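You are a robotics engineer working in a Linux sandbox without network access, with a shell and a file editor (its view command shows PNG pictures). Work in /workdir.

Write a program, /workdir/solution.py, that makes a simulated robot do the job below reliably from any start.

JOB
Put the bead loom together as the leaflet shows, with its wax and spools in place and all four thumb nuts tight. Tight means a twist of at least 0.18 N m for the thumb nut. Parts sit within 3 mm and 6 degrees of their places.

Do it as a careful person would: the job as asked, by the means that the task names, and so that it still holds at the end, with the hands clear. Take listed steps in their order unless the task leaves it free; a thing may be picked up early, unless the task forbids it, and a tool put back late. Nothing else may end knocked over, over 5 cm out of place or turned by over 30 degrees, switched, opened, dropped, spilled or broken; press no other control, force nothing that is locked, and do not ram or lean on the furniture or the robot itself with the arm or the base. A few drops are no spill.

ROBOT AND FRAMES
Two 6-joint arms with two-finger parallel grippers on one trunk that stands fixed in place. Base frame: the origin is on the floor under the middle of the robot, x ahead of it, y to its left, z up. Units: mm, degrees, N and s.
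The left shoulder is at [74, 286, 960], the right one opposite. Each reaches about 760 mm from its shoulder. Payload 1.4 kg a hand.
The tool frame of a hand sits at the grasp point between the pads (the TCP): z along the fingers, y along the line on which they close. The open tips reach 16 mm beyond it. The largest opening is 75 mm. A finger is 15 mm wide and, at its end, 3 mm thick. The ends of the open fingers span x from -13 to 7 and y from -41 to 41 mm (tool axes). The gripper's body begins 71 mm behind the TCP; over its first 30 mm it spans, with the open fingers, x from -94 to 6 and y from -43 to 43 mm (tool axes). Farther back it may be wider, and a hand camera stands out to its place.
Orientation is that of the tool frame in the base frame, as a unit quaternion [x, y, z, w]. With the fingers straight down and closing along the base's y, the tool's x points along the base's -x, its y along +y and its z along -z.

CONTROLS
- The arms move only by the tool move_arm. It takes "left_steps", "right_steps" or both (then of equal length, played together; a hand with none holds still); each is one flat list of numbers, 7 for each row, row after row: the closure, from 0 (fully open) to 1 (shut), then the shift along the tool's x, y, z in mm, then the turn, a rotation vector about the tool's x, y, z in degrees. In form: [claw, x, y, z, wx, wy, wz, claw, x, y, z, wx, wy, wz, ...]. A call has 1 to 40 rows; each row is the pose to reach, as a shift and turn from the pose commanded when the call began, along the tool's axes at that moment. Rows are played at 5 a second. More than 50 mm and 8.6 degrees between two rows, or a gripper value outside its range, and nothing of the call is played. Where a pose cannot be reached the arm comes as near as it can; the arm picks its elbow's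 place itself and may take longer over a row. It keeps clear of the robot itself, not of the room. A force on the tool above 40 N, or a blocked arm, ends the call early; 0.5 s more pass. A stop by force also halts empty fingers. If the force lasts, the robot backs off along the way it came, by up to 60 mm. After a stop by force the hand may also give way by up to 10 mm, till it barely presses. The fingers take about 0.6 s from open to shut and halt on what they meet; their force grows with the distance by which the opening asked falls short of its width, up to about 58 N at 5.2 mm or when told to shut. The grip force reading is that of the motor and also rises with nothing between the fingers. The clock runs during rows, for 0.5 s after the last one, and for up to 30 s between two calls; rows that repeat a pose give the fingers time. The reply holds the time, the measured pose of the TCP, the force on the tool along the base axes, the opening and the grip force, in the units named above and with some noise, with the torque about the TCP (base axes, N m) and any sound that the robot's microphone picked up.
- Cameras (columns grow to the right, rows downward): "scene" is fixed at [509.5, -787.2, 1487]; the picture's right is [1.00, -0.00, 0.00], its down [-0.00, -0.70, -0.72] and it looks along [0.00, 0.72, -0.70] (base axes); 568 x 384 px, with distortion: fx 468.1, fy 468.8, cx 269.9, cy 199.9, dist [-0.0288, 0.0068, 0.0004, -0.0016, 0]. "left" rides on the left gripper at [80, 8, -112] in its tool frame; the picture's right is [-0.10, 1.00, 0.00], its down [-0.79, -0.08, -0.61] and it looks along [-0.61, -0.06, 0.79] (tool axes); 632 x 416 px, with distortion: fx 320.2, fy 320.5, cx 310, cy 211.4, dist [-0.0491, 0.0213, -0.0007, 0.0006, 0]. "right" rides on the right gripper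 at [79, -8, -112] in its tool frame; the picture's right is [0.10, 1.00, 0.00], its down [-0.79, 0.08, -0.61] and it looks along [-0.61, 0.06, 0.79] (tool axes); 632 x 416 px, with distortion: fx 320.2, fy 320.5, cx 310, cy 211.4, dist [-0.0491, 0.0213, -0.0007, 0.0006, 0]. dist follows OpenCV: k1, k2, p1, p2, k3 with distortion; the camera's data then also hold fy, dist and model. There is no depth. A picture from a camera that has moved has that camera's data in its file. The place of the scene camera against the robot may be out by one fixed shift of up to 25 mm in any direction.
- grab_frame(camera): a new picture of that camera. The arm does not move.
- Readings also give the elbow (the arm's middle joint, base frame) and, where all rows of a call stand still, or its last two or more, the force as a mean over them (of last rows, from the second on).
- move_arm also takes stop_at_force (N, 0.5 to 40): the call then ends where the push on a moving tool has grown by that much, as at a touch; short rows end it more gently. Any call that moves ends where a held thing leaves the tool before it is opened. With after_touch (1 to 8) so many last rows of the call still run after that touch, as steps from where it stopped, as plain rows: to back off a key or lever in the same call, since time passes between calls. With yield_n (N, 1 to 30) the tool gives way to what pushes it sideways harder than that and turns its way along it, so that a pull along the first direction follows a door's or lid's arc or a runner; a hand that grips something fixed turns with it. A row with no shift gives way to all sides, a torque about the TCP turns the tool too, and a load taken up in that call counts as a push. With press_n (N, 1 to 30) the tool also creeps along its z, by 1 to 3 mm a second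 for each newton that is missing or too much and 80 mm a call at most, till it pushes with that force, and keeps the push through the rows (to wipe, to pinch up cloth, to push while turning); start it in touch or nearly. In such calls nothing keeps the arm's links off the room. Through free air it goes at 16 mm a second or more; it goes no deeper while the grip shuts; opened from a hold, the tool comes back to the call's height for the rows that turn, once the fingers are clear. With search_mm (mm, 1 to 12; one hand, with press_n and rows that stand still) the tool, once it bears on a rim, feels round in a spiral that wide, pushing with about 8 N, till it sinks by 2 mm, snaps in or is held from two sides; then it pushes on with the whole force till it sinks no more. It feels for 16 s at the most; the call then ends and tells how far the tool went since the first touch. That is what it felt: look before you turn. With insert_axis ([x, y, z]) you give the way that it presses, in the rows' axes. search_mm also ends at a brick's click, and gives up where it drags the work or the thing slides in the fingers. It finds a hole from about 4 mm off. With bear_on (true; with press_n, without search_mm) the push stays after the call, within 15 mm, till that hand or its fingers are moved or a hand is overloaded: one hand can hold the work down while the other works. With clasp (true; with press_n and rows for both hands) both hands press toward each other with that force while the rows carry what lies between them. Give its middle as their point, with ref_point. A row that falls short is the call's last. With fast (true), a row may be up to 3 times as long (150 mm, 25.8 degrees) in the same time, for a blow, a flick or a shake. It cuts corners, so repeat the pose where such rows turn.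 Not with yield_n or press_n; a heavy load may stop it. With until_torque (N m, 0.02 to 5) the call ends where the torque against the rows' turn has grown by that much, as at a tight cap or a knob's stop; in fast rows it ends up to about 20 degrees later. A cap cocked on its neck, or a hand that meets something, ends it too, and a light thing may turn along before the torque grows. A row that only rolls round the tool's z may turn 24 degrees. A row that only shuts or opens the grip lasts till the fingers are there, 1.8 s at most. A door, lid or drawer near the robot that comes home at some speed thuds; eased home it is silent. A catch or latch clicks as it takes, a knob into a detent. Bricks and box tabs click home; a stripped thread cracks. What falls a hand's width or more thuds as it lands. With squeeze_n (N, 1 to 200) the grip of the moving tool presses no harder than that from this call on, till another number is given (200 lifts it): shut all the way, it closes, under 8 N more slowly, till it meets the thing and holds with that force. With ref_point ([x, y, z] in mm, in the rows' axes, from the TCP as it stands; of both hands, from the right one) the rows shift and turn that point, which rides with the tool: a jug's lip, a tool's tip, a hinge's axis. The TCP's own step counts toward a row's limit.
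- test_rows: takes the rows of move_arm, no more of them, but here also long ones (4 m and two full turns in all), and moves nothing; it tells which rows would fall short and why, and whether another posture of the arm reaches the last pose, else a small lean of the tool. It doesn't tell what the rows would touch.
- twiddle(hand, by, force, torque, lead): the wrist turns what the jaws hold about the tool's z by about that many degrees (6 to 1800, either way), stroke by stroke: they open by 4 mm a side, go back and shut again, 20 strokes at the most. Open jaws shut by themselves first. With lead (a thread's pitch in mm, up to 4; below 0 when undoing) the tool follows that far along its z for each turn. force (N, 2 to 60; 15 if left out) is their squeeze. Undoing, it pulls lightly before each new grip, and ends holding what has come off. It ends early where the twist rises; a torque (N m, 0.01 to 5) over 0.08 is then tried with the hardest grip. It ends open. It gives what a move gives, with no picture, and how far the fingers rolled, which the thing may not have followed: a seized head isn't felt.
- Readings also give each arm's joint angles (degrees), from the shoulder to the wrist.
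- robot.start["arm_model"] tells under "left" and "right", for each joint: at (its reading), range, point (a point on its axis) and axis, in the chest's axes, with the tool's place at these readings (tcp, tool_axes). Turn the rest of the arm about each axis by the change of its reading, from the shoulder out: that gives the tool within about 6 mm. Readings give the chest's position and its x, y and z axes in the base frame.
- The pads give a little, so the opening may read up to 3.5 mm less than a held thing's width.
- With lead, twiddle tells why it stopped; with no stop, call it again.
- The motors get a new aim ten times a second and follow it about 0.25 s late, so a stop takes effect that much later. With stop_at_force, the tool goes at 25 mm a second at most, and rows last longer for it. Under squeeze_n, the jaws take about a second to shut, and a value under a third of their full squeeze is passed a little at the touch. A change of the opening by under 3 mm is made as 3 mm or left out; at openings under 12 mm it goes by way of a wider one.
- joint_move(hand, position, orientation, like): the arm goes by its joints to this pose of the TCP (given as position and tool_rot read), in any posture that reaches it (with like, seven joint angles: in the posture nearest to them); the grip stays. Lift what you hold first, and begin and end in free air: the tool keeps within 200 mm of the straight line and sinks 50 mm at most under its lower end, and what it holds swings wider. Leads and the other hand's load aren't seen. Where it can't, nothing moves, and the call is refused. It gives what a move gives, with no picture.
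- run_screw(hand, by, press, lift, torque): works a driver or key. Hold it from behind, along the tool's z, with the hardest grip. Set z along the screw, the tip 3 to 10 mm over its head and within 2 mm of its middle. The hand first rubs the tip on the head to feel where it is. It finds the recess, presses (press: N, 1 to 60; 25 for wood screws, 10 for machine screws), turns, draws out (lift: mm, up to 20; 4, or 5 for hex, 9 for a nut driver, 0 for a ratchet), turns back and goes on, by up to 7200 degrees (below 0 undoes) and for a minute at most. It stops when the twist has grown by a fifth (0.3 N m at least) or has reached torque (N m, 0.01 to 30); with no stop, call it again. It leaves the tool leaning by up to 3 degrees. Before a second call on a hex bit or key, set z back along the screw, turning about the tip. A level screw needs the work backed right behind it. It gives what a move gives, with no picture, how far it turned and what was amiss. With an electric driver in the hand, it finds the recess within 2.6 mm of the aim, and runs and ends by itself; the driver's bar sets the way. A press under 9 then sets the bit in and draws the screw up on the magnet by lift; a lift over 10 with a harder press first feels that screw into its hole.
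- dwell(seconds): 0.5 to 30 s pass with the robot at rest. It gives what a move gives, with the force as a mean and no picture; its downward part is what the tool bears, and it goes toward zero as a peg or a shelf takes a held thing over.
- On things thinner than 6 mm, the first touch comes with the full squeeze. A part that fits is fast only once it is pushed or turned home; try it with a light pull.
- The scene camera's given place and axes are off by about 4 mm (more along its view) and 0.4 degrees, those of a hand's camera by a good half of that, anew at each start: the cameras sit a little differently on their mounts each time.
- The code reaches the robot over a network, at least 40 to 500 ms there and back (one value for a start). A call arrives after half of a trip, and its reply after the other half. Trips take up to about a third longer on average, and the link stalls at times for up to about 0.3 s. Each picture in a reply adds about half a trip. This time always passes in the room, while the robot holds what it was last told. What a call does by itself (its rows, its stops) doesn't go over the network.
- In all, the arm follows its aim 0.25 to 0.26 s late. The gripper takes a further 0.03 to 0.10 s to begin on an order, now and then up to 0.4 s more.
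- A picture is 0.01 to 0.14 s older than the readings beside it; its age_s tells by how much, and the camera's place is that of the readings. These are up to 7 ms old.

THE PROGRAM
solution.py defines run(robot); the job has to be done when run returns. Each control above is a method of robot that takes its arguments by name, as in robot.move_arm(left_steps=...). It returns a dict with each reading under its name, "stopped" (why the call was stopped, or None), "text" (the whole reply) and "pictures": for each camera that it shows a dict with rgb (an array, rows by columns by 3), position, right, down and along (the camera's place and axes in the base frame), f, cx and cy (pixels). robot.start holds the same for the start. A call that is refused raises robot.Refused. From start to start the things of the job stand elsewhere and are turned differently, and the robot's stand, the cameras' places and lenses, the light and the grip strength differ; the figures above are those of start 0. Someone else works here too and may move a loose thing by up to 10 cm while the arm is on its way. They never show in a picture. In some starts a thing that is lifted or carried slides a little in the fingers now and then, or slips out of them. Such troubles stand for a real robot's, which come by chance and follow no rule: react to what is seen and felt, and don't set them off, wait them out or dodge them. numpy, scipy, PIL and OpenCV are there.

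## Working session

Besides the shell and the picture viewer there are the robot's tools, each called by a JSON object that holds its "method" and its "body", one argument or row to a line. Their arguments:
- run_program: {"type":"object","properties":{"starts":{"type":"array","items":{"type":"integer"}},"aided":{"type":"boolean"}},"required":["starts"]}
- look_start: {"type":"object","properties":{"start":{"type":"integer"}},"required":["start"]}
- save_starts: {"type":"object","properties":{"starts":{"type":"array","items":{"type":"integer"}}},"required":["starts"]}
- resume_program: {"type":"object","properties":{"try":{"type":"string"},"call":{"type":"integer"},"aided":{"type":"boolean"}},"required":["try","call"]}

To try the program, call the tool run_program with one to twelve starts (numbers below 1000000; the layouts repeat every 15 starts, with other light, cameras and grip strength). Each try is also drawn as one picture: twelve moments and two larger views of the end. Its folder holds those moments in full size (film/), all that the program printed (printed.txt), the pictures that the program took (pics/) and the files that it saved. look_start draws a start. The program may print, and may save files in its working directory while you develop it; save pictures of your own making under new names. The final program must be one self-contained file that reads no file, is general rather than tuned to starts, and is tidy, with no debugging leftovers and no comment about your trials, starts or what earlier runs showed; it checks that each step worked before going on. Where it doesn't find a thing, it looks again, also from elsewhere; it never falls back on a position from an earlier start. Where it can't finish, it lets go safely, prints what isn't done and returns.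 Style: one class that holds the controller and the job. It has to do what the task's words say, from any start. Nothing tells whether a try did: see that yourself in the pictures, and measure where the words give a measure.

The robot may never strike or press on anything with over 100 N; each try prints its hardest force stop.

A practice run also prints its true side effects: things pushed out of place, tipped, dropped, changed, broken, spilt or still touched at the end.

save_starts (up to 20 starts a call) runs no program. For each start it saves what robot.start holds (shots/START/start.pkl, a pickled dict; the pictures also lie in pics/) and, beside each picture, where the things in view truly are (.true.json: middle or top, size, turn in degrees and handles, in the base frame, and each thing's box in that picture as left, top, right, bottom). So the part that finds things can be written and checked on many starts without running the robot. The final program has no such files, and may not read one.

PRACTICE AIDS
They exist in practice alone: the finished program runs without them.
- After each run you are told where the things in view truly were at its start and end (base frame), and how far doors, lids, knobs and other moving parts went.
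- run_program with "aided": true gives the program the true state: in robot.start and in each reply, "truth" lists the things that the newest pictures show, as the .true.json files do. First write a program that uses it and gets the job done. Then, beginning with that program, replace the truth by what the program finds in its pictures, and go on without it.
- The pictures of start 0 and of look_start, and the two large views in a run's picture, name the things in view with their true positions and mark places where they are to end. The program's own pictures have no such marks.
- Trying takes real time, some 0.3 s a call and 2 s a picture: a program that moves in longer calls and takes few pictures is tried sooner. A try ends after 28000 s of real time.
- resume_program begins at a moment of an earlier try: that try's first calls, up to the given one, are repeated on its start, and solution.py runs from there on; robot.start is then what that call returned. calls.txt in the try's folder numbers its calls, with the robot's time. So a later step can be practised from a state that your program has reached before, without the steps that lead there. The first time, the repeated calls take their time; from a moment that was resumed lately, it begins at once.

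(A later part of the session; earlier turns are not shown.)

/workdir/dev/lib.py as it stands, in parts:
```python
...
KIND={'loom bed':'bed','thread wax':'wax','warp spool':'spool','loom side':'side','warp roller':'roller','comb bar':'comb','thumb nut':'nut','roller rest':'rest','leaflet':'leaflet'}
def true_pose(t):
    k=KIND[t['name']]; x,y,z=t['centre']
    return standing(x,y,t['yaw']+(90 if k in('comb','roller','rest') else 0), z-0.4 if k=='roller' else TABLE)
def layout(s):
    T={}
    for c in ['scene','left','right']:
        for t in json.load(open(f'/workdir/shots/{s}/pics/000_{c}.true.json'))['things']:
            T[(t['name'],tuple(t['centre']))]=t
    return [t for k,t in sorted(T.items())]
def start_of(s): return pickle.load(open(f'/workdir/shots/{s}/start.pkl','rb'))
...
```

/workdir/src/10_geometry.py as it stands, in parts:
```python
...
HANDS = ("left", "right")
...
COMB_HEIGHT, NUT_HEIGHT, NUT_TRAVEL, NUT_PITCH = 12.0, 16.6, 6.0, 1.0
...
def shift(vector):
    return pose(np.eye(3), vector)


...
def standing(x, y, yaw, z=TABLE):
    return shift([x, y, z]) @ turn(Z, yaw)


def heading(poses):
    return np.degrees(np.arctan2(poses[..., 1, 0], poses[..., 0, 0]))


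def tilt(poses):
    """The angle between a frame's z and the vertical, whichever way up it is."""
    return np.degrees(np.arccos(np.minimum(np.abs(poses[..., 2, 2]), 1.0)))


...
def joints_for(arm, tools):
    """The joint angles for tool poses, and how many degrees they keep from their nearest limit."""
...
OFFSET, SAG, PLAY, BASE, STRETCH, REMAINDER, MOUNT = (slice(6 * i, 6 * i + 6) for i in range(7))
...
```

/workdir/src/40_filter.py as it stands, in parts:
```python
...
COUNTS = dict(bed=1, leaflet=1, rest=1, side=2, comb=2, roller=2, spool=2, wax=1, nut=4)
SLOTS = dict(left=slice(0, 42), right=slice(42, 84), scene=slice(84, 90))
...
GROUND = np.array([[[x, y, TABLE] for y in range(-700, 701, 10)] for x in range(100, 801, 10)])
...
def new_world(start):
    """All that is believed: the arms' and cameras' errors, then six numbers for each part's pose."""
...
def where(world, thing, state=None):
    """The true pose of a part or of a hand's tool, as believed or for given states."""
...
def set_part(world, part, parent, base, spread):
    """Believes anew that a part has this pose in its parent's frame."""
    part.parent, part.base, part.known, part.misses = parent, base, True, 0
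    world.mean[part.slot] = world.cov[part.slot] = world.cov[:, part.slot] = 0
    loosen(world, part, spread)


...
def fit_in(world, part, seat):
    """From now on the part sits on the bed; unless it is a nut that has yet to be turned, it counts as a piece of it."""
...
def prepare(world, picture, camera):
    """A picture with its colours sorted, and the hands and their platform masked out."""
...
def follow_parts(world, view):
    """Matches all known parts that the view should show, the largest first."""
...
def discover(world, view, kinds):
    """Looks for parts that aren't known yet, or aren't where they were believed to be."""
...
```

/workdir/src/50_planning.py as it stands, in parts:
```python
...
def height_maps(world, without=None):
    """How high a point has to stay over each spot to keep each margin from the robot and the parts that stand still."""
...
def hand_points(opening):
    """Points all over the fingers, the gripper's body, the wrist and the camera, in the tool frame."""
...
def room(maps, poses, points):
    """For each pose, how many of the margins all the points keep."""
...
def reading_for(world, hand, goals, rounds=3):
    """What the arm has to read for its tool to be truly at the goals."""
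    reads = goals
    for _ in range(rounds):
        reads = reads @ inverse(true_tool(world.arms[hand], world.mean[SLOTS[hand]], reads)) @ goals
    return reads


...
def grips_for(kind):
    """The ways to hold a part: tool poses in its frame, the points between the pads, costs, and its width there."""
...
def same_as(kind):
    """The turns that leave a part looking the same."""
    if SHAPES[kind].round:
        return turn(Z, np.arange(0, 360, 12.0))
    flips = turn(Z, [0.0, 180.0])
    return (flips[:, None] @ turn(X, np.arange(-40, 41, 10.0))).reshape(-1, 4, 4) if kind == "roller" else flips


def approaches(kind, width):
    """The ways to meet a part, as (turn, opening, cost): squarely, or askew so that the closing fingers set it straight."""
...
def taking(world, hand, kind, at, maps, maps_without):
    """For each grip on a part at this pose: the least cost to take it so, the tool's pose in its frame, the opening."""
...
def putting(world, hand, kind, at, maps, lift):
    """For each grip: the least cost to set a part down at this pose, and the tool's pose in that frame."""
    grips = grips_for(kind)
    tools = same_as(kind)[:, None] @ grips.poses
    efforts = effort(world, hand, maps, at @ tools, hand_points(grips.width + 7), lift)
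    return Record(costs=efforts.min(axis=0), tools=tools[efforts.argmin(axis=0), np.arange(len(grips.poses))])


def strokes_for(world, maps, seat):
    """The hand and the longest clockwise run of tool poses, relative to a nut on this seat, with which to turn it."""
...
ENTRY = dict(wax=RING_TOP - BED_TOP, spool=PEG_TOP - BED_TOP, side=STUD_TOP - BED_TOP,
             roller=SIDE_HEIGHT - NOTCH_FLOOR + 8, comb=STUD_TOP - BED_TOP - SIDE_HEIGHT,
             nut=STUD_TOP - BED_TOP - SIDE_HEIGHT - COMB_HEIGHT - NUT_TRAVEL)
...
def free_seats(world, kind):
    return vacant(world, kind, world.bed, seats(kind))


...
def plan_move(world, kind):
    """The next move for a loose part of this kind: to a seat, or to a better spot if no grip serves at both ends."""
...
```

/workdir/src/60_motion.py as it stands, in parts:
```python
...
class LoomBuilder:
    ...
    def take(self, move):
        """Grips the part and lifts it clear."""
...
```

```bash
cd /workdir && grep -v "down shake" runs/021_start0/printed.txt | cut -c1-220 | head -80; cat dev/p2.py; cat dev/wrap.py; cat dev/lib.py
```

```text
RESUMED 180
[180 0s] CHECKPOINT roller
[180 0s] TAKE roller left cost 0.9 lean 0 grip [-13.   0.   7.] askew [-0.  0.] at [221. 196. 763.] -> seat [-118.    0.] true ([222.0, 192.0, 763.0], -70.0, 9)
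        align 0.39 -> 0.57 [-1.7 -3.9  0.5  0.3 -0.   0.1] 446
[185 320s]       settled in 2 F [-0.3, -0.4, -0.1]
[187 322s]   reached in 1 bed59 res77 rol53 err [ 0.7 -0.3  1. ] elbow 146
[190 325s]     load 0.11/84 0.47/69 0.69/55*  in hand [ -0.4  -0.3  -0.7  -0.2 -16.2   1. ] rel [ -8.7 196.4  12.7] a26.4 bed 0.58 ([223.0, 192.0, 803.0], -67.0, 17)
[190 325s]   taken, width 25.2 ([223.0, 192.0, 803.0], -67.0, 17)
Setback: there is no clear way for the hand.
[193 335s]     load 0.40/231 0.55/187* 0.58/184  in hand  rel [ 1.7  2.2 31.3] a8.5 bed None ([310.0, 308.0, 785.0], -153.0, 14)
[195 338s]     load 0.49/186* 0.48/183 0.48/185  in hand  rel [-0.6 -1.4  9.3] a0.7 bed None ([315.0, 308.0, 763.0], -153.0, 10)
[200 344s]   released res78 rol58 ([314.0, 308.0, 753.0], -154.0, 9) bed [([443.0, -31.0, 784.0], -47.0, 0)]
[200 344s] CHECKPOINT roller
[200 344s] TAKE roller left cost 0.8 lean 8 grip [-4.  0.  8.] askew [0. 0.] at [313. 312. 752.] -> seat [-118.    0.] true ([314.0, 308.0, 753.0], -154.0, 9)
[206 354s]   reached in 2 res76 rol54 err [-0.2  1.1  1. ] elbow 139
[209 357s]     load 0.48/351* 0.48/353 0.48/352  in hand [ 1.7 -0.   0.2  0.  -0.1  0.1] rel [131.3 223.5   6.3] a73.4 bed None ([310.0, 309.0, 795.0], -154.0, 9)
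[209 357s]   taken, width 24.8 ([310.0, 309.0, 795.0], -154.0, 9)
        align 0.46 -> 0.66 [ 2.5 -0.3 -0.6 -0.1 -0.2  0.1] 716
[211 362s]     load 0.51/353* 0.52/352 0.51/352  in hand [ 1.6 -0.   0.3  0.  -0.1  0.1] rel [ 2.   1.7 58.2] a0.1 bed 0.62 ([363.0, 58.0, 847.0], -48.0, 2)
[213 366s]     load 0.49/353* 0.49/352 0.49/354  in hand [ 1.6 -0.   0.4  0.  -0.1  0.1] rel [-1.6  1.1 37.3] a0.4 bed 0.60 ([361.0, 55.0, 826.0], -48.0, 3)
[221 376s]   released bed60 res81 com58 ([363.0, 57.0, 789.0], -48.0, 9) bed [([443.0, -31.0, 784.0], -47.0, 0)]
[221 376s] CHECKPOINT comb
Setback: a comb can't be reached.
[222 382s] CHECKPOINT comb
Setback: a comb can't be reached.
[222 382s] CHECKPOINT comb
Setback: a comb can't be reached.
[222 382s] CHECKPOINT comb
Setback: a comb can't be reached.
[222 382s] CHECKPOINT comb
Setback: a comb can't be reached.
[222 382s] CHECKPOINT comb
Setback: a comb can't be reached.
[222 382s] CHECKPOINT comb
Setback: a comb can't be reached.
[222 382s] CHECKPOINT comb
Setback: a comb can't be reached.
[222 382s] CHECKPOINT comb
Setback: a comb can't be reached.
Giving up: a comb can't be reached.
Not done: 2 x comb not in place; 4 x nut not in place; 4 x nut not tight.
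real time 90 cpu 24
from lib import *
import itertools
def scene(s):
    w=new_world(start_of(s)); T=layout(s)
    L=[[KIND[t['name']],true_pose(t)] for t in T if t['name'] in KIND and t['name']!='leaflet']
    import os
    return w,L,T
for s in map(int,sys.argv[1:]) if len(sys.argv)>1 else range(15):
    w,L,T=scene(s); t0=time.time()
    lf=[t for t in T if t['name']=='leaflet']
    if lf:
        t=lf[0]; P=standing(*t['centre'][:2],t['yaw'])@shift([0,-67,0]); L.append(['leaflet',P])
    bed=[P for k,P in L if k=='bed'][0]; print('== layout',s,'leaflet',bool(lf))
    for kind in ENTRY:
        parts=[e for e in L if e[0]==kind]; free=[bed@x for x in seats(kind)]; G=grips_for(kind); out=[]
        while parts:
            maps=height_maps(w,L)
            put={(h,j):putting(w,h,kind,x,maps,ENTRY[kind]+8) for h in HANDS for j,x in enumerate(free)}
            take={}
            for i,e in enumerate(parts):
                mw=height_maps(w,[o for o in L if o is not e])
                for h in HANDS: take[h,i]=taking(w,h,kind,e[1],maps,mw)
            D=np.array([[[(take[h,i].costs+put[h,j].costs).min() for h in HANDS] for j in range(len(free))] for i in range(len(parts))])
            C=np.minimum(D.min(2),40)
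            perm=min(itertools.permutations(range(len(free)),len(parts)),key=lambda p:sum(C[i,j] for i,j in enumerate(p)))
            i,j=min(enumerate(perm),key=lambda ij:C[ij]); h=HANDS[D[i,j].argmin()]; g=(take[h,i].costs+put[h,j].costs).argmin()
            if C[i,j]<40:
                U=take[h,i].tools[g]; y=U[:3,1]
                out.append(f'{h[0]} c{C[i,j]:.1f} l{tilt(G.poses[g]):.0f} o{G.pads[g][0]:.0f}'+(f' k{np.degrees(np.arcsin(y[2])):.0f} y{np.degrees(np.arcsin(y[0])):.0f}' if kind in('side','comb') else ''))
            else: out.append(f'RELAY take {[round(take[h,i].costs.min(),1) for h in HANDS]} put {[round(put[h,j].costs.min(),1) for h in HANDS]} at {parts[i][1][:2,3]}')
            if kind=='nut':
                st=strokes_for(w,maps,free[j]); out[-1]+=f' [{st.hand} {len(st.tools)*4} l{tilt(st.tools[0]) if st.hand else 0:.0f}]'
            parts.pop(i)[1]=free.pop(j)
        print('  ',kind,' | '.join(out))
    print('   t',round(time.time()-t0,1))


import pickle, time, traceback
np.set_printoptions(linewidth=200, suppress=True, precision=2)
KIND={'loom bed':'bed','thread wax':'wax','warp spool':'spool','loom side':'side','warp roller':'roller','comb bar':'comb','thumb nut':'nut','roller rest':'rest','leaflet':'leaflet'}
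class Spy:
    def __init__(s, robot):
        s.robot=robot; s.start=robot.start; s.Refused=robot.Refused; s.log=[('start',{},robot.start)]; s.truth=robot.start.get('truth'); s.clock=0
    def __getattr__(s, name):
        f=getattr(s.robot,name)
        def call(**k):
            r=f(**k); s.log.append((name,k,r)); s.truth=r.get('truth') or s.truth; s.clock=r.get('clock',s.clock)
            n=note(r)
            if name!='grab_frame' and (n or r.get('stopped')): print(f'      [{len(s.log)-1}] {name}',r.get('stopped'),n)
            return r
        return call
    def things(s,kind): return [(t['centre'],t['yaw'],t['tilt']) for t in s.truth or [] if KIND.get(t['name'])==kind]
def note(r):
    return [l for l in r['text'].split('\n') if l.strip() and not l.startswith(('left_','right_','chest','clock')) and 'joints allow' not in l]
def run(robot):
    spy=Spy(robot); spy.beliefs={}; T0=time.time()
    try: main(spy)
    except Exception: traceback.print_exc(file=__import__('sys').stdout)
    finally:
        for name,k,r in spy.log[1:]:
            for p in (r.get('pictures') or {}).values(): p['rgb']=cv2.imencode('.png',np.asarray(p['rgb']))[1]
        pickle.dump((spy.log,vars(spy).get('beliefs')),open('log.pkl','wb'))
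        print('real time %.0f cpu %.0f'%(time.time()-T0,time.process_time()))
import glob,pickle,json,sys,time
exec(compile(''.join(open(f).read() for f in sorted(glob.glob('/workdir/src/*.py'))),'/workdir/solution.py','exec'))
np.set_printoptions(linewidth=200,suppress=True,precision=2)
KIND={'loom bed':'bed','thread wax':'wax','warp spool':'spool','loom side':'side','warp roller':'roller','comb bar':'comb','thumb nut':'nut','roller rest':'rest','leaflet':'leaflet'}
def true_pose(t):
    k=KIND[t['name']]; x,y,z=t['centre']
    return standing(x,y,t['yaw']+(90 if k in('comb','roller','rest') else 0), z-0.4 if k=='roller' else TABLE)
def layout(s):
    T={}
    for c in ['scene','left','right']:
        for t in json.load(open(f'/workdir/shots/{s}/pics/000_{c}.true.json'))['things']:
            T[(t['name'],tuple(t['centre']))]=t
    return [t for k,t in sorted(T.items())]
def start_of(s): return pickle.load(open(f'/workdir/shots/{s}/start.pkl','rb'))
def overlay(world,view,k=2):
    im=cv2.resize(view.rgb[:,:,::-1],None,fx=k,fy=k,interpolation=cv2.INTER_CUBIC)
    back=inverse(camera_pose(world,view.camera)); S=[(p.model,back@where(world,p)) for p in world.parts if p.known]
    for p in world.parts:
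        if not p.known: continue
        _,px,_=visible_edges(view,p.model,back@where(world,p),S)
        for u in px: cv2.circle(im,tuple(np.round(((u+.5)*k-.5)*16).astype(int)),14,(0,255,0) if p.seen else (255,0,255),-1,cv2.LINE_AA,4)
        if len(px): cv2.putText(im,p.kind+(' %.2f'%p.fit.support if p.fit else ''),tuple((px.min(0)*k).astype(int)),0,.45,(0,0,0),1,cv2.LINE_AA)
    return im
def sheet(ims,cols,sc=1,name='/workdir/v/a.png'):
    ims=[cv2.resize(i,None,fx=sc,fy=sc,interpolation=cv2.INTER_AREA) for i in ims]
    H=max(i.shape[0] for i in ims);W=max(i.shape[1] for i in ims)
    ims=[cv2.copyMakeBorder(i,0,H-i.shape[0],0,W-i.shape[1],0) for i in ims]
    while len(ims)%cols: ims.append(ims[0]*0)
    cv2.imwrite(name,np.vstack([np.hstack(ims[i:i+cols]) for i in range(0,len(ims),cols)]))
def compare(world,truth):
    """errors of known parts against the truth, after aligning on all matched parts"""
    T=[(KIND[t['name']],true_pose(t),t) for t in truth if t['name'] in KIND]; pairs=[]; extra=[]
    for p in world.parts:
        if not p.known: continue
        P=where(world,p)
        if p.kind=='leaflet': continue
        c=[(np.linalg.norm(B[:2,3]-P[:2,3]),i) for i,(k,B,t) in enumerate(T) if k==p.kind]
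        if c and min(c)[0]<45: pairs.append((p,P,T[min(c)[1]][1],min(c)[1]))
        else: extra.append((p.kind,P[:2,3].round()))
    a=np.array([complex(*P[:2,3]) for _,P,_,_ in pairs]); b=np.array([complex(*B[:2,3]) for _,_,B,_ in pairs])
    if len(a)>1:
        r=np.sum((b-b.mean())*np.conj(a-a.mean())); r/=abs(r); e=np.abs((a-a.mean())*r+b.mean()-b)
    else: e=np.zeros(len(a))
    miss=[k for i,(k,B,t) in enumerate(T) if i not in [q[3] for q in pairs] and k!='leaflet']
    return ' '.join(f'{p.kind}:{x:.1f}' for (p,*_),x in zip(pairs,e))+f' | missing {miss} extra {extra}'
```

View /workdir/start0/pics/000_scene.png

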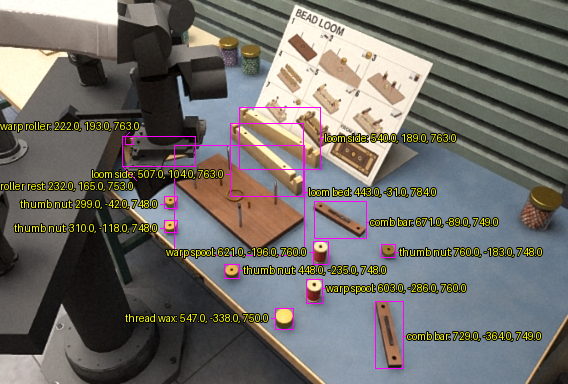

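```bash
cd /workdir/dev && cat > q1.py <<'E'
from lib import *
ck=pickle.load(open('../runs/021_start0/ck_221.pkl','rb')); w=ck['world']
for h in HANDS: print(h,w.mean[SLOTS[h]].reshape(-1,6).round(2))
print([(p.kind,p.known,where(w,p)[:3,3].round(),round(heading(where(w,p)))) for p in w.parts])
maps=height_maps(w)
for seat in free_seats(w,'comb'):
    print('seat',(where(w,w.bed)@seat)[:3,3].round(),heading(where(w,w.bed)@seat))
    for h in HANDS: print(h,putting(w,h,'comb',where(w,w.bed)@seat,maps,ENTRY['comb']+8).costs.reshape(12,-1).min(1).round(1))
for p in w.parts:
    if p.kind=='comb' and p.known:
        print('comb',where(w,p)[:3,3])
        for h in HANDS: print(h,taking(w,h,'comb',where(w,p),maps,height_maps(w,p)).costs.reshape(12,-1).T.round(1))
for h in HANDS: print(w.arms[h].limits, w.arms[h].base, w.arms[h].plane, w.arms[h].wrist)
print(w.bare.sum())
E
python3 q1.py; python3 - <<'E'
import sys; sys.path.insert(0,'/workdir/dev')
from lib import *
for s in range(15):
    print(s,[(KIND[t['name']],*[int(v) for v in t['centre'][:2]],int(t['yaw'])) for t in layout(s) if t['name'] in KIND])
E
```

```text
left [[ 0.07 -0.18  0.74 -2.28 -1.22  2.79]
 [ 0.    0.03  0.    0.18  0.1   0.1 ]
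 [ 0.    0.2   0.21  0.26  0.14  0.1 ]
 [-3.85  7.1   2.32  0.03 -0.81 -0.1 ]
 [ 0.    0.    0.    0.    0.    0.  ]
 [-0.48  0.83  0.56  0.03 -0.06  0.04]
 [-0.68 -2.1  -4.52  0.13 -0.07  0.03]]
right [[-0.09  0.19 -0.54 -0.11  0.1   0.27]
 [ 0.    0.05  0.03  0.17  0.11  0.1 ]
 [ 0.    0.2   0.19  0.21  0.2   0.1 ]
 [-3.49  0.04  0.23  0.02 -0.84 -0.15]
 [ 0.08  5.32  0.62  0.2   0.12  0.47]
 [-0.03  0.02 -0.01 -0.    0.01  0.  ]
 [-0.48 -0.41  1.14  0.1   0.21  0.06]]
[('bed', True, array([440., -30., 740.]), -48), ('leaflet', True, array([619., 179., 740.]), -48), ('rest', True, array([231., 167., 740.]), -160), ('comb', True, array([ 727., -368.,  740.]), -89), ('comb', True, array([670., -91., 740.]), -42), ('nut', True, array([297., -42., 740.]), 0), ('nut', True, array([ 308., -119.,  740.]), 0), ('nut', True, array([ 445., -237.,  740.]), 0), ('nut', True, array([ 760., -186.,  740.]), 0)]
seat [386.  29. 804.] 42.146809581640056
left [0.6 0.6 0.6 0.6 0.6 0.6 0.6 0.6 0.6 0.6 0.6 0.7]
right [inf inf 0.9 0.7 0.6 0.5 0.5 0.5 0.5 0.5 0.5 0.5]
seat [494. -89. 804.] 42.146809581640056
left [inf inf inf inf inf inf inf inf inf inf inf inf]
right [inf inf 2.2 0.8 0.6 0.6 0.5 0.5 0.5 0.5 0.5 0.5]
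comb [ 726.71 -367.95  739.97]
left [[inf inf inf inf inf inf inf inf inf inf inf inf]
 [inf inf inf inf inf inf inf inf inf inf inf inf]
 [inf inf inf inf inf inf inf inf inf inf inf inf]
 [inf inf inf inf inf inf inf inf inf inf inf inf]
 [inf inf inf inf inf inf inf inf inf inf inf inf]]
right [[inf inf inf inf inf inf inf inf inf inf inf inf]
 [inf inf inf inf inf inf inf inf inf inf inf inf]
 [inf inf inf inf inf inf inf inf inf inf inf inf]
 [inf inf inf inf inf inf inf inf inf inf inf inf]
 [inf inf inf inf inf inf inf inf inf inf inf inf]]
comb [669.72 -90.62 740.03]
left [[inf inf inf inf inf inf inf inf inf inf inf inf]
 [inf inf inf inf inf inf inf inf inf inf inf inf]
 [inf inf inf inf inf inf inf inf inf inf inf inf]
 [inf inf inf inf inf inf inf inf inf inf inf inf]
 [inf inf inf inf inf inf inf inf inf inf inf inf]]
right [[inf inf inf inf inf inf inf inf inf inf inf inf]
 [inf inf inf inf inf inf inf inf inf inf inf inf]
 [inf inf inf inf inf inf inf inf inf inf inf inf]
 [inf inf inf inf inf inf inf inf inf inf inf inf]
 [inf inf inf inf inf inf inf inf inf inf inf inf]]
[[-148.  173.]
 [ -88.  118.]
 [   2.  175.]
 [ -88.   88.]
 [   2.  178.]
 [-118.  118.]] [ 60.  299.9 919.2] [(20.017229285832652+40.89999999999998j), (91.4586730889888+295.0999999999999j), (343.4866221287577+304.79999999999995j), (343.933584373996+230.78255199823434j)] [ -44.02   -0.03 -166.34]
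[[-148.  173.]
 [ -88.  118.]
 [   2.  175.]
 [ -88.   88.]
 [   2.  178.]
 [-118.  118.]] [  60.  -300.1  919.2] [(19.96121035918333+40.89999999999998j), (65.65584394596156+300.89999999999986j), (317.87451889082024+304.0999999999999j), (318.1244419464073+230.17400334229524j)] [ -43.98   -0.03 -166.32]
4559
0 [('comb', 671, -89, -132), ('comb', 729, -364, -179), ('bed', 443, -31, -47), ('side', 507, 104, 126), ('side', 540, 189, -46), ('rest', 232, 165, -70), ('wax', 547, -338, -150), ('nut', 299, -42, -47), ('nut', 310, -118, 111), ('nut', 448, -235, 70), ('nut', 760, -183, -40), ('roller', 222, 193, -70), ('roller', 243, 136, -70), ('spool', 603, -286, -105), ('spool', 621, -196, -11)]
1 [('comb', 425, -4, 158), ('comb', 468, -208, 103), ('bed', 460, 240, -90), ('side', 620, -57, 91), ('side', 652, 281, 102), ('rest', 385, 535, -78), ('wax', 546, 45, -18), ('nut', 300, 285, -147), ('nut', 308, -18, -84), ('nut', 313, 378, 86), ('nut', 317, 232, -59), ('roller', 378, 563, -78), ('roller', 391, 505, -78), ('spool', 334, 98, -72), ('spool', 397, -113, -139)]
2 [('comb', 675, -222, -45), ('comb', 706, -283, -24), ('bed', 453, -17, -41), ('side', 560, 146, 139), ('side', 620, 7, -44), ('rest', 289, 189, -39), ('wax', 652, -390, 45), ('nut', 471, 146, 71), ('nut', 515, -228, 165), ('nut', 563, -256, -68), ('nut', 634, -342, 143), ('roller', 266, 208, -39), ('roller', 313, 170, -39), ('spool', 571, -332, 131), ('spool', 653, -100, -63)]
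3 [('comb', 593, -210, -35), ('comb', 651, -415, -120), ('leaflet', 677, 254, -54), ('bed', 462, 23, 132), ('side', 444, 218, 144), ('side', 660, -16, -44), ('rest', 223, 209, -57), ('wax', 494, -273, -11), ('nut', 287, -76, 44), ('nut', 293, 16, 124), ('nut', 337, -21, 59), ('nut', 373, -59, 96), ('roller', 207, 233, -57), ('roller', 240, 183, -57), ('spool', 313, -128, 122), ('spool', 720, -207, 71)]
4 [('comb', 614, -227, -153), ('comb', 657, -134, 49), ('bed', 404, -9, 128), ('side', 410, 271, 125), ('side', 664, -8, -48), ('rest', 265, 217, -37), ('wax', 570, -300, 127), ('nut', 292, -82, -37), ('nut', 406, -214, -85), ('nut', 508, 108, 175), ('nut', 679, -303, -132), ('roller', 242, 235, -37), ('roller', 290, 199, -37), ('spool', 520, -247, -127), ('spool', 615, -386, -62)]
5 [('comb', 401, -360, 109), ('comb', 425, -574, -85), ('bed', 470, -133, -102), ('side', 617, -28, -87), ('side', 655, -377, 16), ('rest', 470, 146, -87), ('wax', 609, -461, -80), ('nut', 299, -40, 18), ('nut', 308, -311, -92), ('nut', 316, -134, 73), ('nut', 328, -423, 82), ('roller', 469, 175, -87), ('roller', 472, 115, -87), ('spool', 348, -485, 162), ('spool', 534, -549, 95)]
6 [('comb', 450, -86, -47), ('comb', 545, -173, -16), ('bed', 465, 147, 90), ('side', 631, -14, -94), ('side', 633, 282, -104), ('rest', 478, 441, -89), ('wax', 299, 181, -136), ('nut', 264, -12, 54), ('nut', 299, 275, 69), ('nut', 305, -77, 151), ('nut', 412, -276, -105), ('roller', 477, 470, -89), ('roller', 478, 410, -89), ('spool', 336, -8, -2), ('spool', 443, -202, -39)]
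7 [('comb', 564, -342, -87), ('comb', 612, -242, 50), ('bed', 454, 33, 100), ('side', 598, -15, 84), ('side', 642, 334, -90), ('rest', 385, 288, -95), ('wax', 411, -185, 174), ('nut', 320, 88, 180), ('nut', 390, -248, -107), ('nut', 540, 326, -146), ('nut', 661, -105, 55), ('roller', 382, 258, -95), ('roller', 387, 318, -95), ('spool', 314, -256, -179), ('spool', 317, -130, 138)]
8 [('comb', 500, -163, -109), ('comb', 501, -78, 90), ('bed', 460, 140, -90), ('side', 648, -28, -77), ('side', 653, 301, -98), ('rest', 426, 445, -87), ('wax', 377, -82, -137), ('nut', 313, -2, -114), ('nut', 350, 53, -33), ('nut', 353, 169, -51), ('nut', 537, 344, 90), ('roller', 424, 475, -87), ('roller', 428, 415, -87), ('spool', 301, -131, 90), ('spool', 403, -272, -92)]
9 [('comb', 444, -254, -92), ('comb', 514, -153, -12), ('bed', 397, 186, -93), ('side', 576, 355, -79), ('side', 589, -3, -79), ('rest', 350, 473, -72), ('wax', 264, -126, 19), ('nut', 275, 124, -49), ('nut', 316, -25, -126), ('nut', 330, -91, -174), ('nut', 575, 173, -129), ('roller', 341, 501, -72), ('roller', 360, 444, -72), ('spool', 283, 192, -179), ('spool', 439, -8, 177)]
10 [('comb', 599, -356, -77), ('comb', 638, -69, 27), ('bed', 423, 48, -46), ('side', 373, 300, -60), ('side', 620, 71, 139), ('rest', 224, 191, -52), ('wax', 468, -243, 130), ('nut', 264, -7, 65), ('nut', 316, -100, 18), ('nut', 388, -68, 41), ('nut', 582, -155, 14), ('roller', 206, 214, -52), ('roller', 243, 167, -52), ('spool', 483, -170, 139), ('spool', 530, -261, -78)]
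11 [('comb', 357, -438, -139), ('comb', 624, -253, -164), ('bed', 410, -10, -90), ('side', 527, -259, -97), ('side', 579, 248, 59), ('rest', 334, 293, -81), ('wax', 255, -15, -139), ('nut', 250, -194, 87), ('nut', 267, -141, -174), ('nut', 345, -235, 144), ('nut', 429, -208, 37), ('roller', 330, 322, -81), ('roller', 339, 263, -81), ('spool', 246, -249, 147), ('spool', 359, -344, 79)]
12 [('comb', 409, -380, 98), ('comb', 498, -235, -128), ('bed', 452, 73, -91), ('side', 597, -27, -101), ('side', 632, 291, 83), ('rest', 478, 328, -92), ('wax', 318, 72, -132), ('nut', 295, -145, 24), ('nut', 335, 143, -112), ('nut', 380, -267, -118), ('nut', 573, 161, -103), ('roller', 477, 297, -92), ('roller', 479, 357, -92), ('spool', 308, -261, -69), ('spool', 377, -181, 79)]
13 [('comb', 397, -448, 64), ('comb', 485, -563, 177), ('bed', 360, -210, -90), ('side', 520, -321, -94), ('side', 537, -26, 91), ('rest', 293, 92, -100), ('wax', 258, -476, 11), ('nut', 209, -410, 148), ('nut', 217, -278, 119), ('nut', 241, -224, -4), ('nut', 241, -148, -104), ('roller', 287, 62, -100), ('roller', 298, 121, -100), ('spool', 255, -571, 71), ('spool', 385, -558, -30)]
14 [('comb', 485, -183, -93), ('comb', 550, -355, 88), ('bed', 455, 70, -81), ('side', 645, -144, -99), ('side', 667, 314, -95), ('rest', 464, 333, -92), ('wax', 551, -235, 178), ('nut', 307, -75, -114), ('nut', 310, 95, -70), ('nut', 321, -184, -107), ('nut', 649, 30, 119), ('roller', 464, 302, -92), ('roller', 465, 362, -92), ('spool', 357, -370, -14), ('spool', 359, -283, 103)]
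```

```bash
cd /workdir/dev && cat > q2.py <<'E'
from lib import *
ck=pickle.load(open('../runs/021_start0/ck_221.pkl','rb')); w=ck['world']
maps=height_maps(w); h='right'; arm=w.arms[h]
G=grips_for('comb')
for p in w.parts:
    if p.kind=='comb' and p.known:
        at=where(w,p); print('comb',at[:3,3])
        for askew,op,cost in approaches('comb',22):
            sw=same_as('comb')[:,None]@shift(G.pads)@askew@shift(-G.pads); T=(at@sw@G.poses).reshape(-1,4,4)
            s0=joints_for(arm,T)[1]; R=reading_for(w,h,T,1); j,s1=joints_for(arm,R); s2=joints_for(arm,shift(25*Z)@R)[1]
            rm=room(maps,T,hand_points(op)); i=np.argmax(np.minimum(s1,s2))
            print(round(heading(askew)),'best slack nominal',s0.max().round(1),'read',s1[i].round(1),'lift',s2[i].round(1),'room',rm[i],'joints',j[i].round(),'lean',tilt(T[i]).round(),'n ok',(np.minimum(s1,s2)>2).sum(),'n ok room',((np.minimum(s1,s2)>2)&(rm>0)).sum(), 'read-true',(R[i]-T[i])[:3,3].round(1))
E
python3 q2.py
```

```text
comb [ 726.71 -367.95  739.97]
0 best slack nominal -44.6 read -45.2 lift -45.5 room 3 joints [ -2.  87.  14.  77. 129.  87.] lean 38.0 n ok 0 n ok room 0 read-true [ 3.3 -7.9 -1.3]
-15 best slack nominal -42.9 read -43.1 lift -43.3 room 3 joints [-13.  89.  14.  75.  40. -88.] lean 50.0 n ok 0 n ok room 0 read-true [ 1.7 -7.3 -0.2]
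-30 best slack nominal -32.6 read -32.9 lift -33.0 room 0 joints [-14.  90.  14.  54.  38. -64.] lean 55.0 n ok 0 n ok room 0 read-true [ 2.3 -7.7  0.4]
-42 best slack nominal -21.9 read -22.5 lift -22.5 room 0 joints [-13.  91.  14.  40.  44. -47.] lean 55.0 n ok 0 n ok room 0 read-true [ 2.5 -7.9  0.4]
-52 best slack nominal 1.1 read -2.8 lift -2.2 room 0 joints [-12.  90.  18.  29.  51. -35.] lean 55.0 n ok 0 n ok room 0 read-true [ 3.6 -4.2  0.8]
15 best slack nominal -35.4 read -36.3 lift -36.4 room 0 joints [  1.  90.  14.  57. 143.  67.] lean 55.0 n ok 0 n ok room 0 read-true [ 4.8 -8.2 -0.4]
30 best slack nominal -23.1 read -24.6 lift -24.6 room 0 joints [  0.  91.  14.  39. 136.  45.] lean 55.0 n ok 0 n ok room 0 read-true [ 4.9 -8.3  0.1]
42 best slack nominal 1.5 read -8.4 lift -7.6 room 0 joints [ -1.  92.  14.  29. 127.  31.] lean 55.0 n ok 0 n ok room 0 read-true [ 4.9 -4.3  0.7]
52 best slack nominal 11.6 read 10.1 lift 10.3 room 0 joints [ -1.  78.  44.   9. 119.  23.] lean 55.0 n ok 5 n ok room 0 read-true [4.9 2.3 1.3]
comb [669.72 -90.62 740.03]
0 best slack nominal -22.5 read -23.9 lift -24.0 room 0 joints [ 31.  90.  14.  54. 142.  63.] lean 55.0 n ok 0 n ok room 0 read-true [ 8.5 -5.4  0.1]
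-15 best slack nominal -36.5 read -37.2 lift -37.5 room 3 joints [ 29.  88.  14.  75. 134.  85.] lean 44.0 n ok 0 n ok room 0 read-true [ 7.4 -5.9 -0.6]
-30 best slack nominal -39.3 read -39.7 lift -40.0 room 3 joints [17. 86. 14. 80. 90. 89.] lean 0.0 n ok 0 n ok room 0 read-true [ 4.9 -6.6 -0.5]
-42 best slack nominal -33.8 read -34.0 lift -34.2 room 0 joints [  9.  90.  14.  70.  35. -83.] lean 55.0 n ok 0 n ok room 0 read-true [ 4.8 -6.8  0.4]
-52 best slack nominal -23.9 read -24.3 lift -24.5 room 0 joints [ 10.  90.  14.  56.  37. -66.] lean 55.0 n ok 0 n ok room 0 read-true [ 5.2 -6.8  0.6]
15 best slack nominal 12.0 read 10.7 lift 10.6 room 0 joints [ 31.  76.  45.  21. 134.  42.] lean 55.0 n ok 6 n ok room 0 read-true [3.1 3.7 1.3]
30 best slack nominal 21.9 read 21.1 lift 21.2 room 0 joints [ 28.  67.  66.  -1. 122.  26.] lean 55.0 n ok 14 n ok room 0 read-true [3.  3.5 1.1]
42 best slack nominal 26.0 read 25.3 lift 25.5 room 0 joints [ 26.  64.  74. -10. 111.  16.] lean 55.0 n ok 17 n ok room 0 read-true [3.  3.5 1. ]
52 best slack nominal 27.9 read 27.2 lift 27.4 room 0 joints [ 24.  62.  78. -15. 101.   8.] lean 55.0 n ok 18 n ok room 0 read-true [3.  3.5 1. ]
```

```bash
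cd /workdir/dev && ls ../shots | tr '\n' ' '; cat > p3.py <<'E'
from lib import *
def scene(s,seed=None):
    st=start_of(s); w=new_world(st); T=layout(s)
    free={k:[p for p in w.parts if p.kind==k] for k in COUNTS}
    for t in T:
        k=KIND.get(t['name'])
        if k and k!='leaflet' and free[k]: set_part(w,free[k].pop(0),None,true_pose(t),np.zeros(6))
    lf=[t for t in T if t['name']=='leaflet']
    if lf: set_part(w,w.leaflet,None,standing(*lf[0]['centre'][:2],lf[0]['yaw'])@shift([0,-67,0]),np.zeros(6))
    else:
        import os
        f=f'/workdir/v/leaflet_{s%15}.pkl'
        if not os.path.exists(f):
            w2=new_world(st)
            for c in ('scene',*HANDS):
                v=prepare(w2,st['pictures'][c],c); follow_parts(w2,v); discover(w2,v,['leaflet','bed'])
            pickle.dump(where(w2,w2.leaflet) if w2.leaflet.known else None,open(f,'wb'))
        L=pickle.load(open(f,'rb'))
        if L is not None: set_part(w,w.leaflet,None,L,np.zeros(6))
    w.bare[:]=(GROUND[...,0]>200)&(GROUND[...,0]<750)&(np.abs(GROUND[...,1]-where(w,w.bed)[1,3])<450)
    if seed is not None:
        r=np.random.default_rng(seed)
        for h in HANDS:
            w.mean[SLOTS[h]][OFFSET]+=r.normal(0,1,6)*[.3,.5,.7,2,1.5,2]
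            w.mean[SLOTS[h]][BASE][:3]+=r.normal(0,4,3)
    return w
def simulate(s,seed=None):
    w=scene(s,seed); t0=time.time(); print('== layout',s,'leaflet',w.leaflet.known,where(w,w.leaflet)[:2,3].round())
    for kind in ENTRY:
        out=[]
        for _ in range(8):
            if not free_seats(w,kind): break
            m=plan_move(w,kind); p=m.part
            if not np.isfinite(m.cost):
                out.append(f'STUCK {where(w,p)[:2,3].round()} take {[round(m.takes[h].costs.min(),1) for h in HANDS]} put {[round(m.puts[h].costs.min(),1) for h in HANDS]}'); m.parent=w.bed; m.place=free_seats(w,kind)[0]
            else:
                y=m.take[:3,1]
                out.append(f'{m.hand[0]} c{m.cost:.1f} l{tilt(m.grip):.0f}'+(f' k{np.degrees(np.arcsin(y[2])):.0f} y{np.degrees(np.arcsin(y[0])):.0f}' if kind in('side','comb') else '')+('' if m.parent else f' SPOT{m.place[:2,3].round()}'))
            if m.parent is None: set_part(w,p,None,m.place,np.zeros(6)); continue
            if kind=='nut':
                fit_in(w,p,m.place); seat=m.place@shift(-NUT_TRAVEL*Z)
                st=strokes_for(w,height_maps(w,p),where(w,w.bed)@seat); out[-1]+=f' [{st.hand} {len(st.tools)*4} l{tilt(st.tools[0]) if st.hand else 0:.0f}]'
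                p.turned=1; fit_in(w,p,seat)
            else: fit_in(w,p,m.place)
        print('  ',kind,' | '.join(out),flush=True)
if __name__=='__main__':
    for s in map(int,sys.argv[1:]) if len(sys.argv)>1 else range(15): simulate(s)
E
(python3 p3.py 0 1 2 3 4 5 6 > /tmp/a.txt 2>&1 & python3 p3.py 7 8 9 10 11 12 13 14 > /tmp/b.txt 2>&1; wait; cat /tmp/a.txt /tmp/b.txt)
```

```text
0 1 10 11 12 13 14 2 3 4 5 6 7 8 9 == layout 0 leaflet True [626. 181.]
   wax r c1.1 l14
   spool r c1.7 l20 | r c1.9 l26
   side l c1.4 l14 k0 y-0 | l c1.5 l20 k0 y0
   roller r c2.3 l0 | l c0.9 l0
   comb STUCK [671. -89.] take [np.float64(inf), np.float64(inf)] put [np.float64(0.6), np.float64(0.5)] | STUCK [ 729. -364.] take [np.float64(inf), np.float64(inf)] put [np.float64(inf), np.float64(0.5)]
   nut r c1.0 l0 [left 244 l0] | r c1.1 l0 [right 240 l0] | l c1.1 l0 [left 240 l0] | r c5.7 l55 [right 148 l28]
== layout 1 leaflet True [729. 221.]
   wax l c1.4 l20
   spool l c1.0 l0 | l c1.6 l20
   side l c3.9 l10 k-16 y0 | r c6.0 l50 k-16 y0
   roller l c0.8 l8 | l c0.9 l14
   comb l c1.3 l8 k0 y0 | r c3.6 l50 k0 y-0
   nut l c1.2 l0 [left 240 l0] | l c1.2 l0 [left 244 l0] | l c1.0 l0 [left 244 l0] | l c1.0 l0 [left 244 l0]
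== layout 2 leaflet True [556. 227.]
   wax r c1.9 l32
   spool r c1.5 l20 | r c2.6 l38
   side l c1.5 l20 k0 y-0 | l c2.7 l38 k0 y0
   roller l c0.9 l8 | r c1.4 l20
   comb r c2.9 l38 k0 y0 | r c7.2 l50 k0 y30
   nut r c1.3 l0 [right 240 l0] | l c1.2 l0 [left 240 l0] | r c1.2 l20 [left 244 l0] | r c2.2 l32 [right 136 l36]
== layout 3 leaflet True [623. 215.]
   wax r c1.2 l20
   spool l c1.4 l14 | r c3.4 l50
   side l c1.2 l14 k0 y-0 | l c3.5 l50 k0 y0
   roller l c1.3 l10 | l c2.3 l8
   comb r c1.9 l26 k0 y0 | r c2.4 l32 k0 y0
   nut r c1.2 l0 [right 232 l10] | l c1.1 l0 [left 240 l0] | l c1.1 l0 [left 244 l0] | r c2.0 l32 [right 116 l36]
== layout 4 leaflet True [647. 141.]
   wax r c1.2 l14
   spool r c1.2 l0 | r c1.8 l26
   side l c1.0 l14 k0 y-0 | l c3.6 l50 k0 y0
   roller l c1.3 l8 | l c0.9 l0
   comb r c4.1 l32 k0 y-15 | r c7.6 l44 k0 y30
   nut r c1.0 l0 [left 244 l0] | l c1.2 l0 [left 244 l0] | r c1.0 l20 [right 244 l0] | r c2.5 l38 [right 232 l10]
== layout 5 leaflet True [710. -87.]
   wax r c1.6 l26
   spool r c1.0 l0 | r c1.6 l20
   side r c2.0 l32 k0 y0 | r c4.9 l20 k16 y0
   roller l c1.0 l14 | r c2.2 l32
   comb r c1.5 l14 k0 y0 | r c1.1 l8 k0 y-0
   nut r c1.1 l0 [right 244 l0] | r c1.1 l0 [right 244 l0] | r c1.0 l0 [right 240 l0] | r c1.6 l20 [right 140 l20]
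== layout 6 leaflet True [709. 194.]
   wax l c0.7 l0
   spool l c1.1 l0 | r c1.9 l26
   side l c3.7 l8 k16 y0 | r c5.4 l38 k-16 y-0
   roller l c0.9 l8 | l c1.1 l20
   comb r c2.1 l26 k0 y0 | l c5.2 l38 k0 y15
   nut r c1.5 l10 [left 244 l0] | l c1.4 l10 [left 216 l10] | l c1.2 l0 [left 240 l0] | l c1.1 l0 [left 244 l0]
== layout 7 leaflet True [724. 102.]
   wax r c1.1 l20
   spool r c1.2 l0 | l c1.4 l0
   side r c3.4 l38 k-8 y0 | l c4.3 l20 k-16 y-0
   roller l c0.7 l8 | l c1.2 l20
   comb r c1.5 l20 k0 y0 | r c2.4 l32 k0 y-0
   nut l c1.2 l0 [left 240 l0] | r c1.1 l0 [right 240 l0] | l c1.2 l0 [left 244 l0] | r c2.7 l38 [right 144 l20]
== layout 8 leaflet True [714. 134.]
   wax l c1.0 l0
   spool l c1.3 l0 | r c1.8 l26
   side l c4.6 l20 k-16 y-0 | l c5.6 l55 k8 y0
   roller l c0.8 l8 | l c1.0 l20
   comb r c1.9 l26 k0 y0 | l c2.2 l32 k0 y-0
   nut l c1.0 l0 [left 244 l0] | l c1.3 l10 [left 244 l0] | l c1.3 l0 [left 244 l0] | l c1.5 l20 [left 224 l10]
== layout 9 leaflet True [660. 277.]
   wax l c0.9 l0
   spool l c1.0 l0 | l c1.2 l0
   side l c1.5 l8 k-8 y-0 | l c2.8 l32 k8 y0
   roller l c0.8 l8 | l c0.7 l8
   comb r c1.8 l26 k0 y0 | l c5.9 l50 k0 y15
   nut l c1.1 l10 [left 244 l0] | l c1.0 l0 [left 248 l0] | l c1.2 l0 [left 244 l0] | l c1.6 l20 [left 240 l0]
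== layout 10 leaflet True [614. 192.]
   wax r c1.1 l14
   spool r c1.4 l10 | r c1.5 l10
   side l c0.9 l14 k0 y0 | l c2.0 l32 k0 y-0
   roller l c1.9 l0 | l c2.2 l8
   comb r c1.8 l26 k0 y0 | l c10.6 l44 k0 y15
   nut r c1.1 l0 [right 244 l0] | l c1.0 l0 [left 244 l0] | l c1.3 l0 [left 244 l0] | r c2.0 l26 [left 152 l28]
== layout 11 leaflet True [ 681. -119.]
   wax r c0.8 l0
   spool r c1.1 l0 | r c1.1 l20
   side r c1.1 l8 k0 y-0 | l c1.8 l20 k0 y0
   roller l c0.7 l8 | l c1.2 l20
   comb r c1.1 l8 k0 y0 | r c5.0 l44 k0 y-15
   nut r c1.1 l0 [right 240 l0] | r c1.2 l10 [left 244 l0] | r c1.0 l0 [right 244 l0] | l c1.4 l14 [left 244 l0]
== layout 12 leaflet True [733. 108.]
   wax l c0.8 l0
   spool r c1.3 l10 | l c2.0 l26
   side r c2.8 l32 k-8 y-0 | l c3.9 l14 k-16 y0
   roller l c0.8 l8 | l c1.1 l20
   comb r c1.4 l14 k0 y-0 | r c3.3 l44 k0 y0
   nut r c1.1 l0 [right 244 l0] | l c1.0 l0 [left 244 l0] | r c1.6 l20 [right 156 l28] | l c1.6 l20 [left 240 l0]
== layout 13 leaflet True [ 631. -194.]
   wax r c0.6 l0
   spool r c1.0 l0 | r c1.0 l0
   side r c0.9 l8 k0 y0 | r c2.0 l20 k0 y-0
   roller l c0.7 l8 | r c0.8 l8
   comb r c1.0 l8 k0 y-0 | r c1.4 l14 k0 y0
   nut r c1.0 l0 [right 252 l0] | r c1.1 l0 [right 244 l0] | r c1.1 l0 [right 244 l0] | r c4.9 l0 [right 244 l0]
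== layout 14 leaflet True [731. -52.]
   wax r c1.4 l20
   spool r c1.4 l10 | r c1.9 l26
   side r c4.2 l26 k-16 y-0 | l c6.2 l14 k-23 y-0
   roller l c0.8 l8 | l c1.1 l20
   comb r c1.5 l20 k0 y0 | r c2.6 l38 k0 y-0
   nut r c1.1 l0 [right 240 l0] | l c1.0 l0 [left 244 l0] | l c1.2 l0 [left 240 l0] | l c3.2 l44 [left 132 l28]
```

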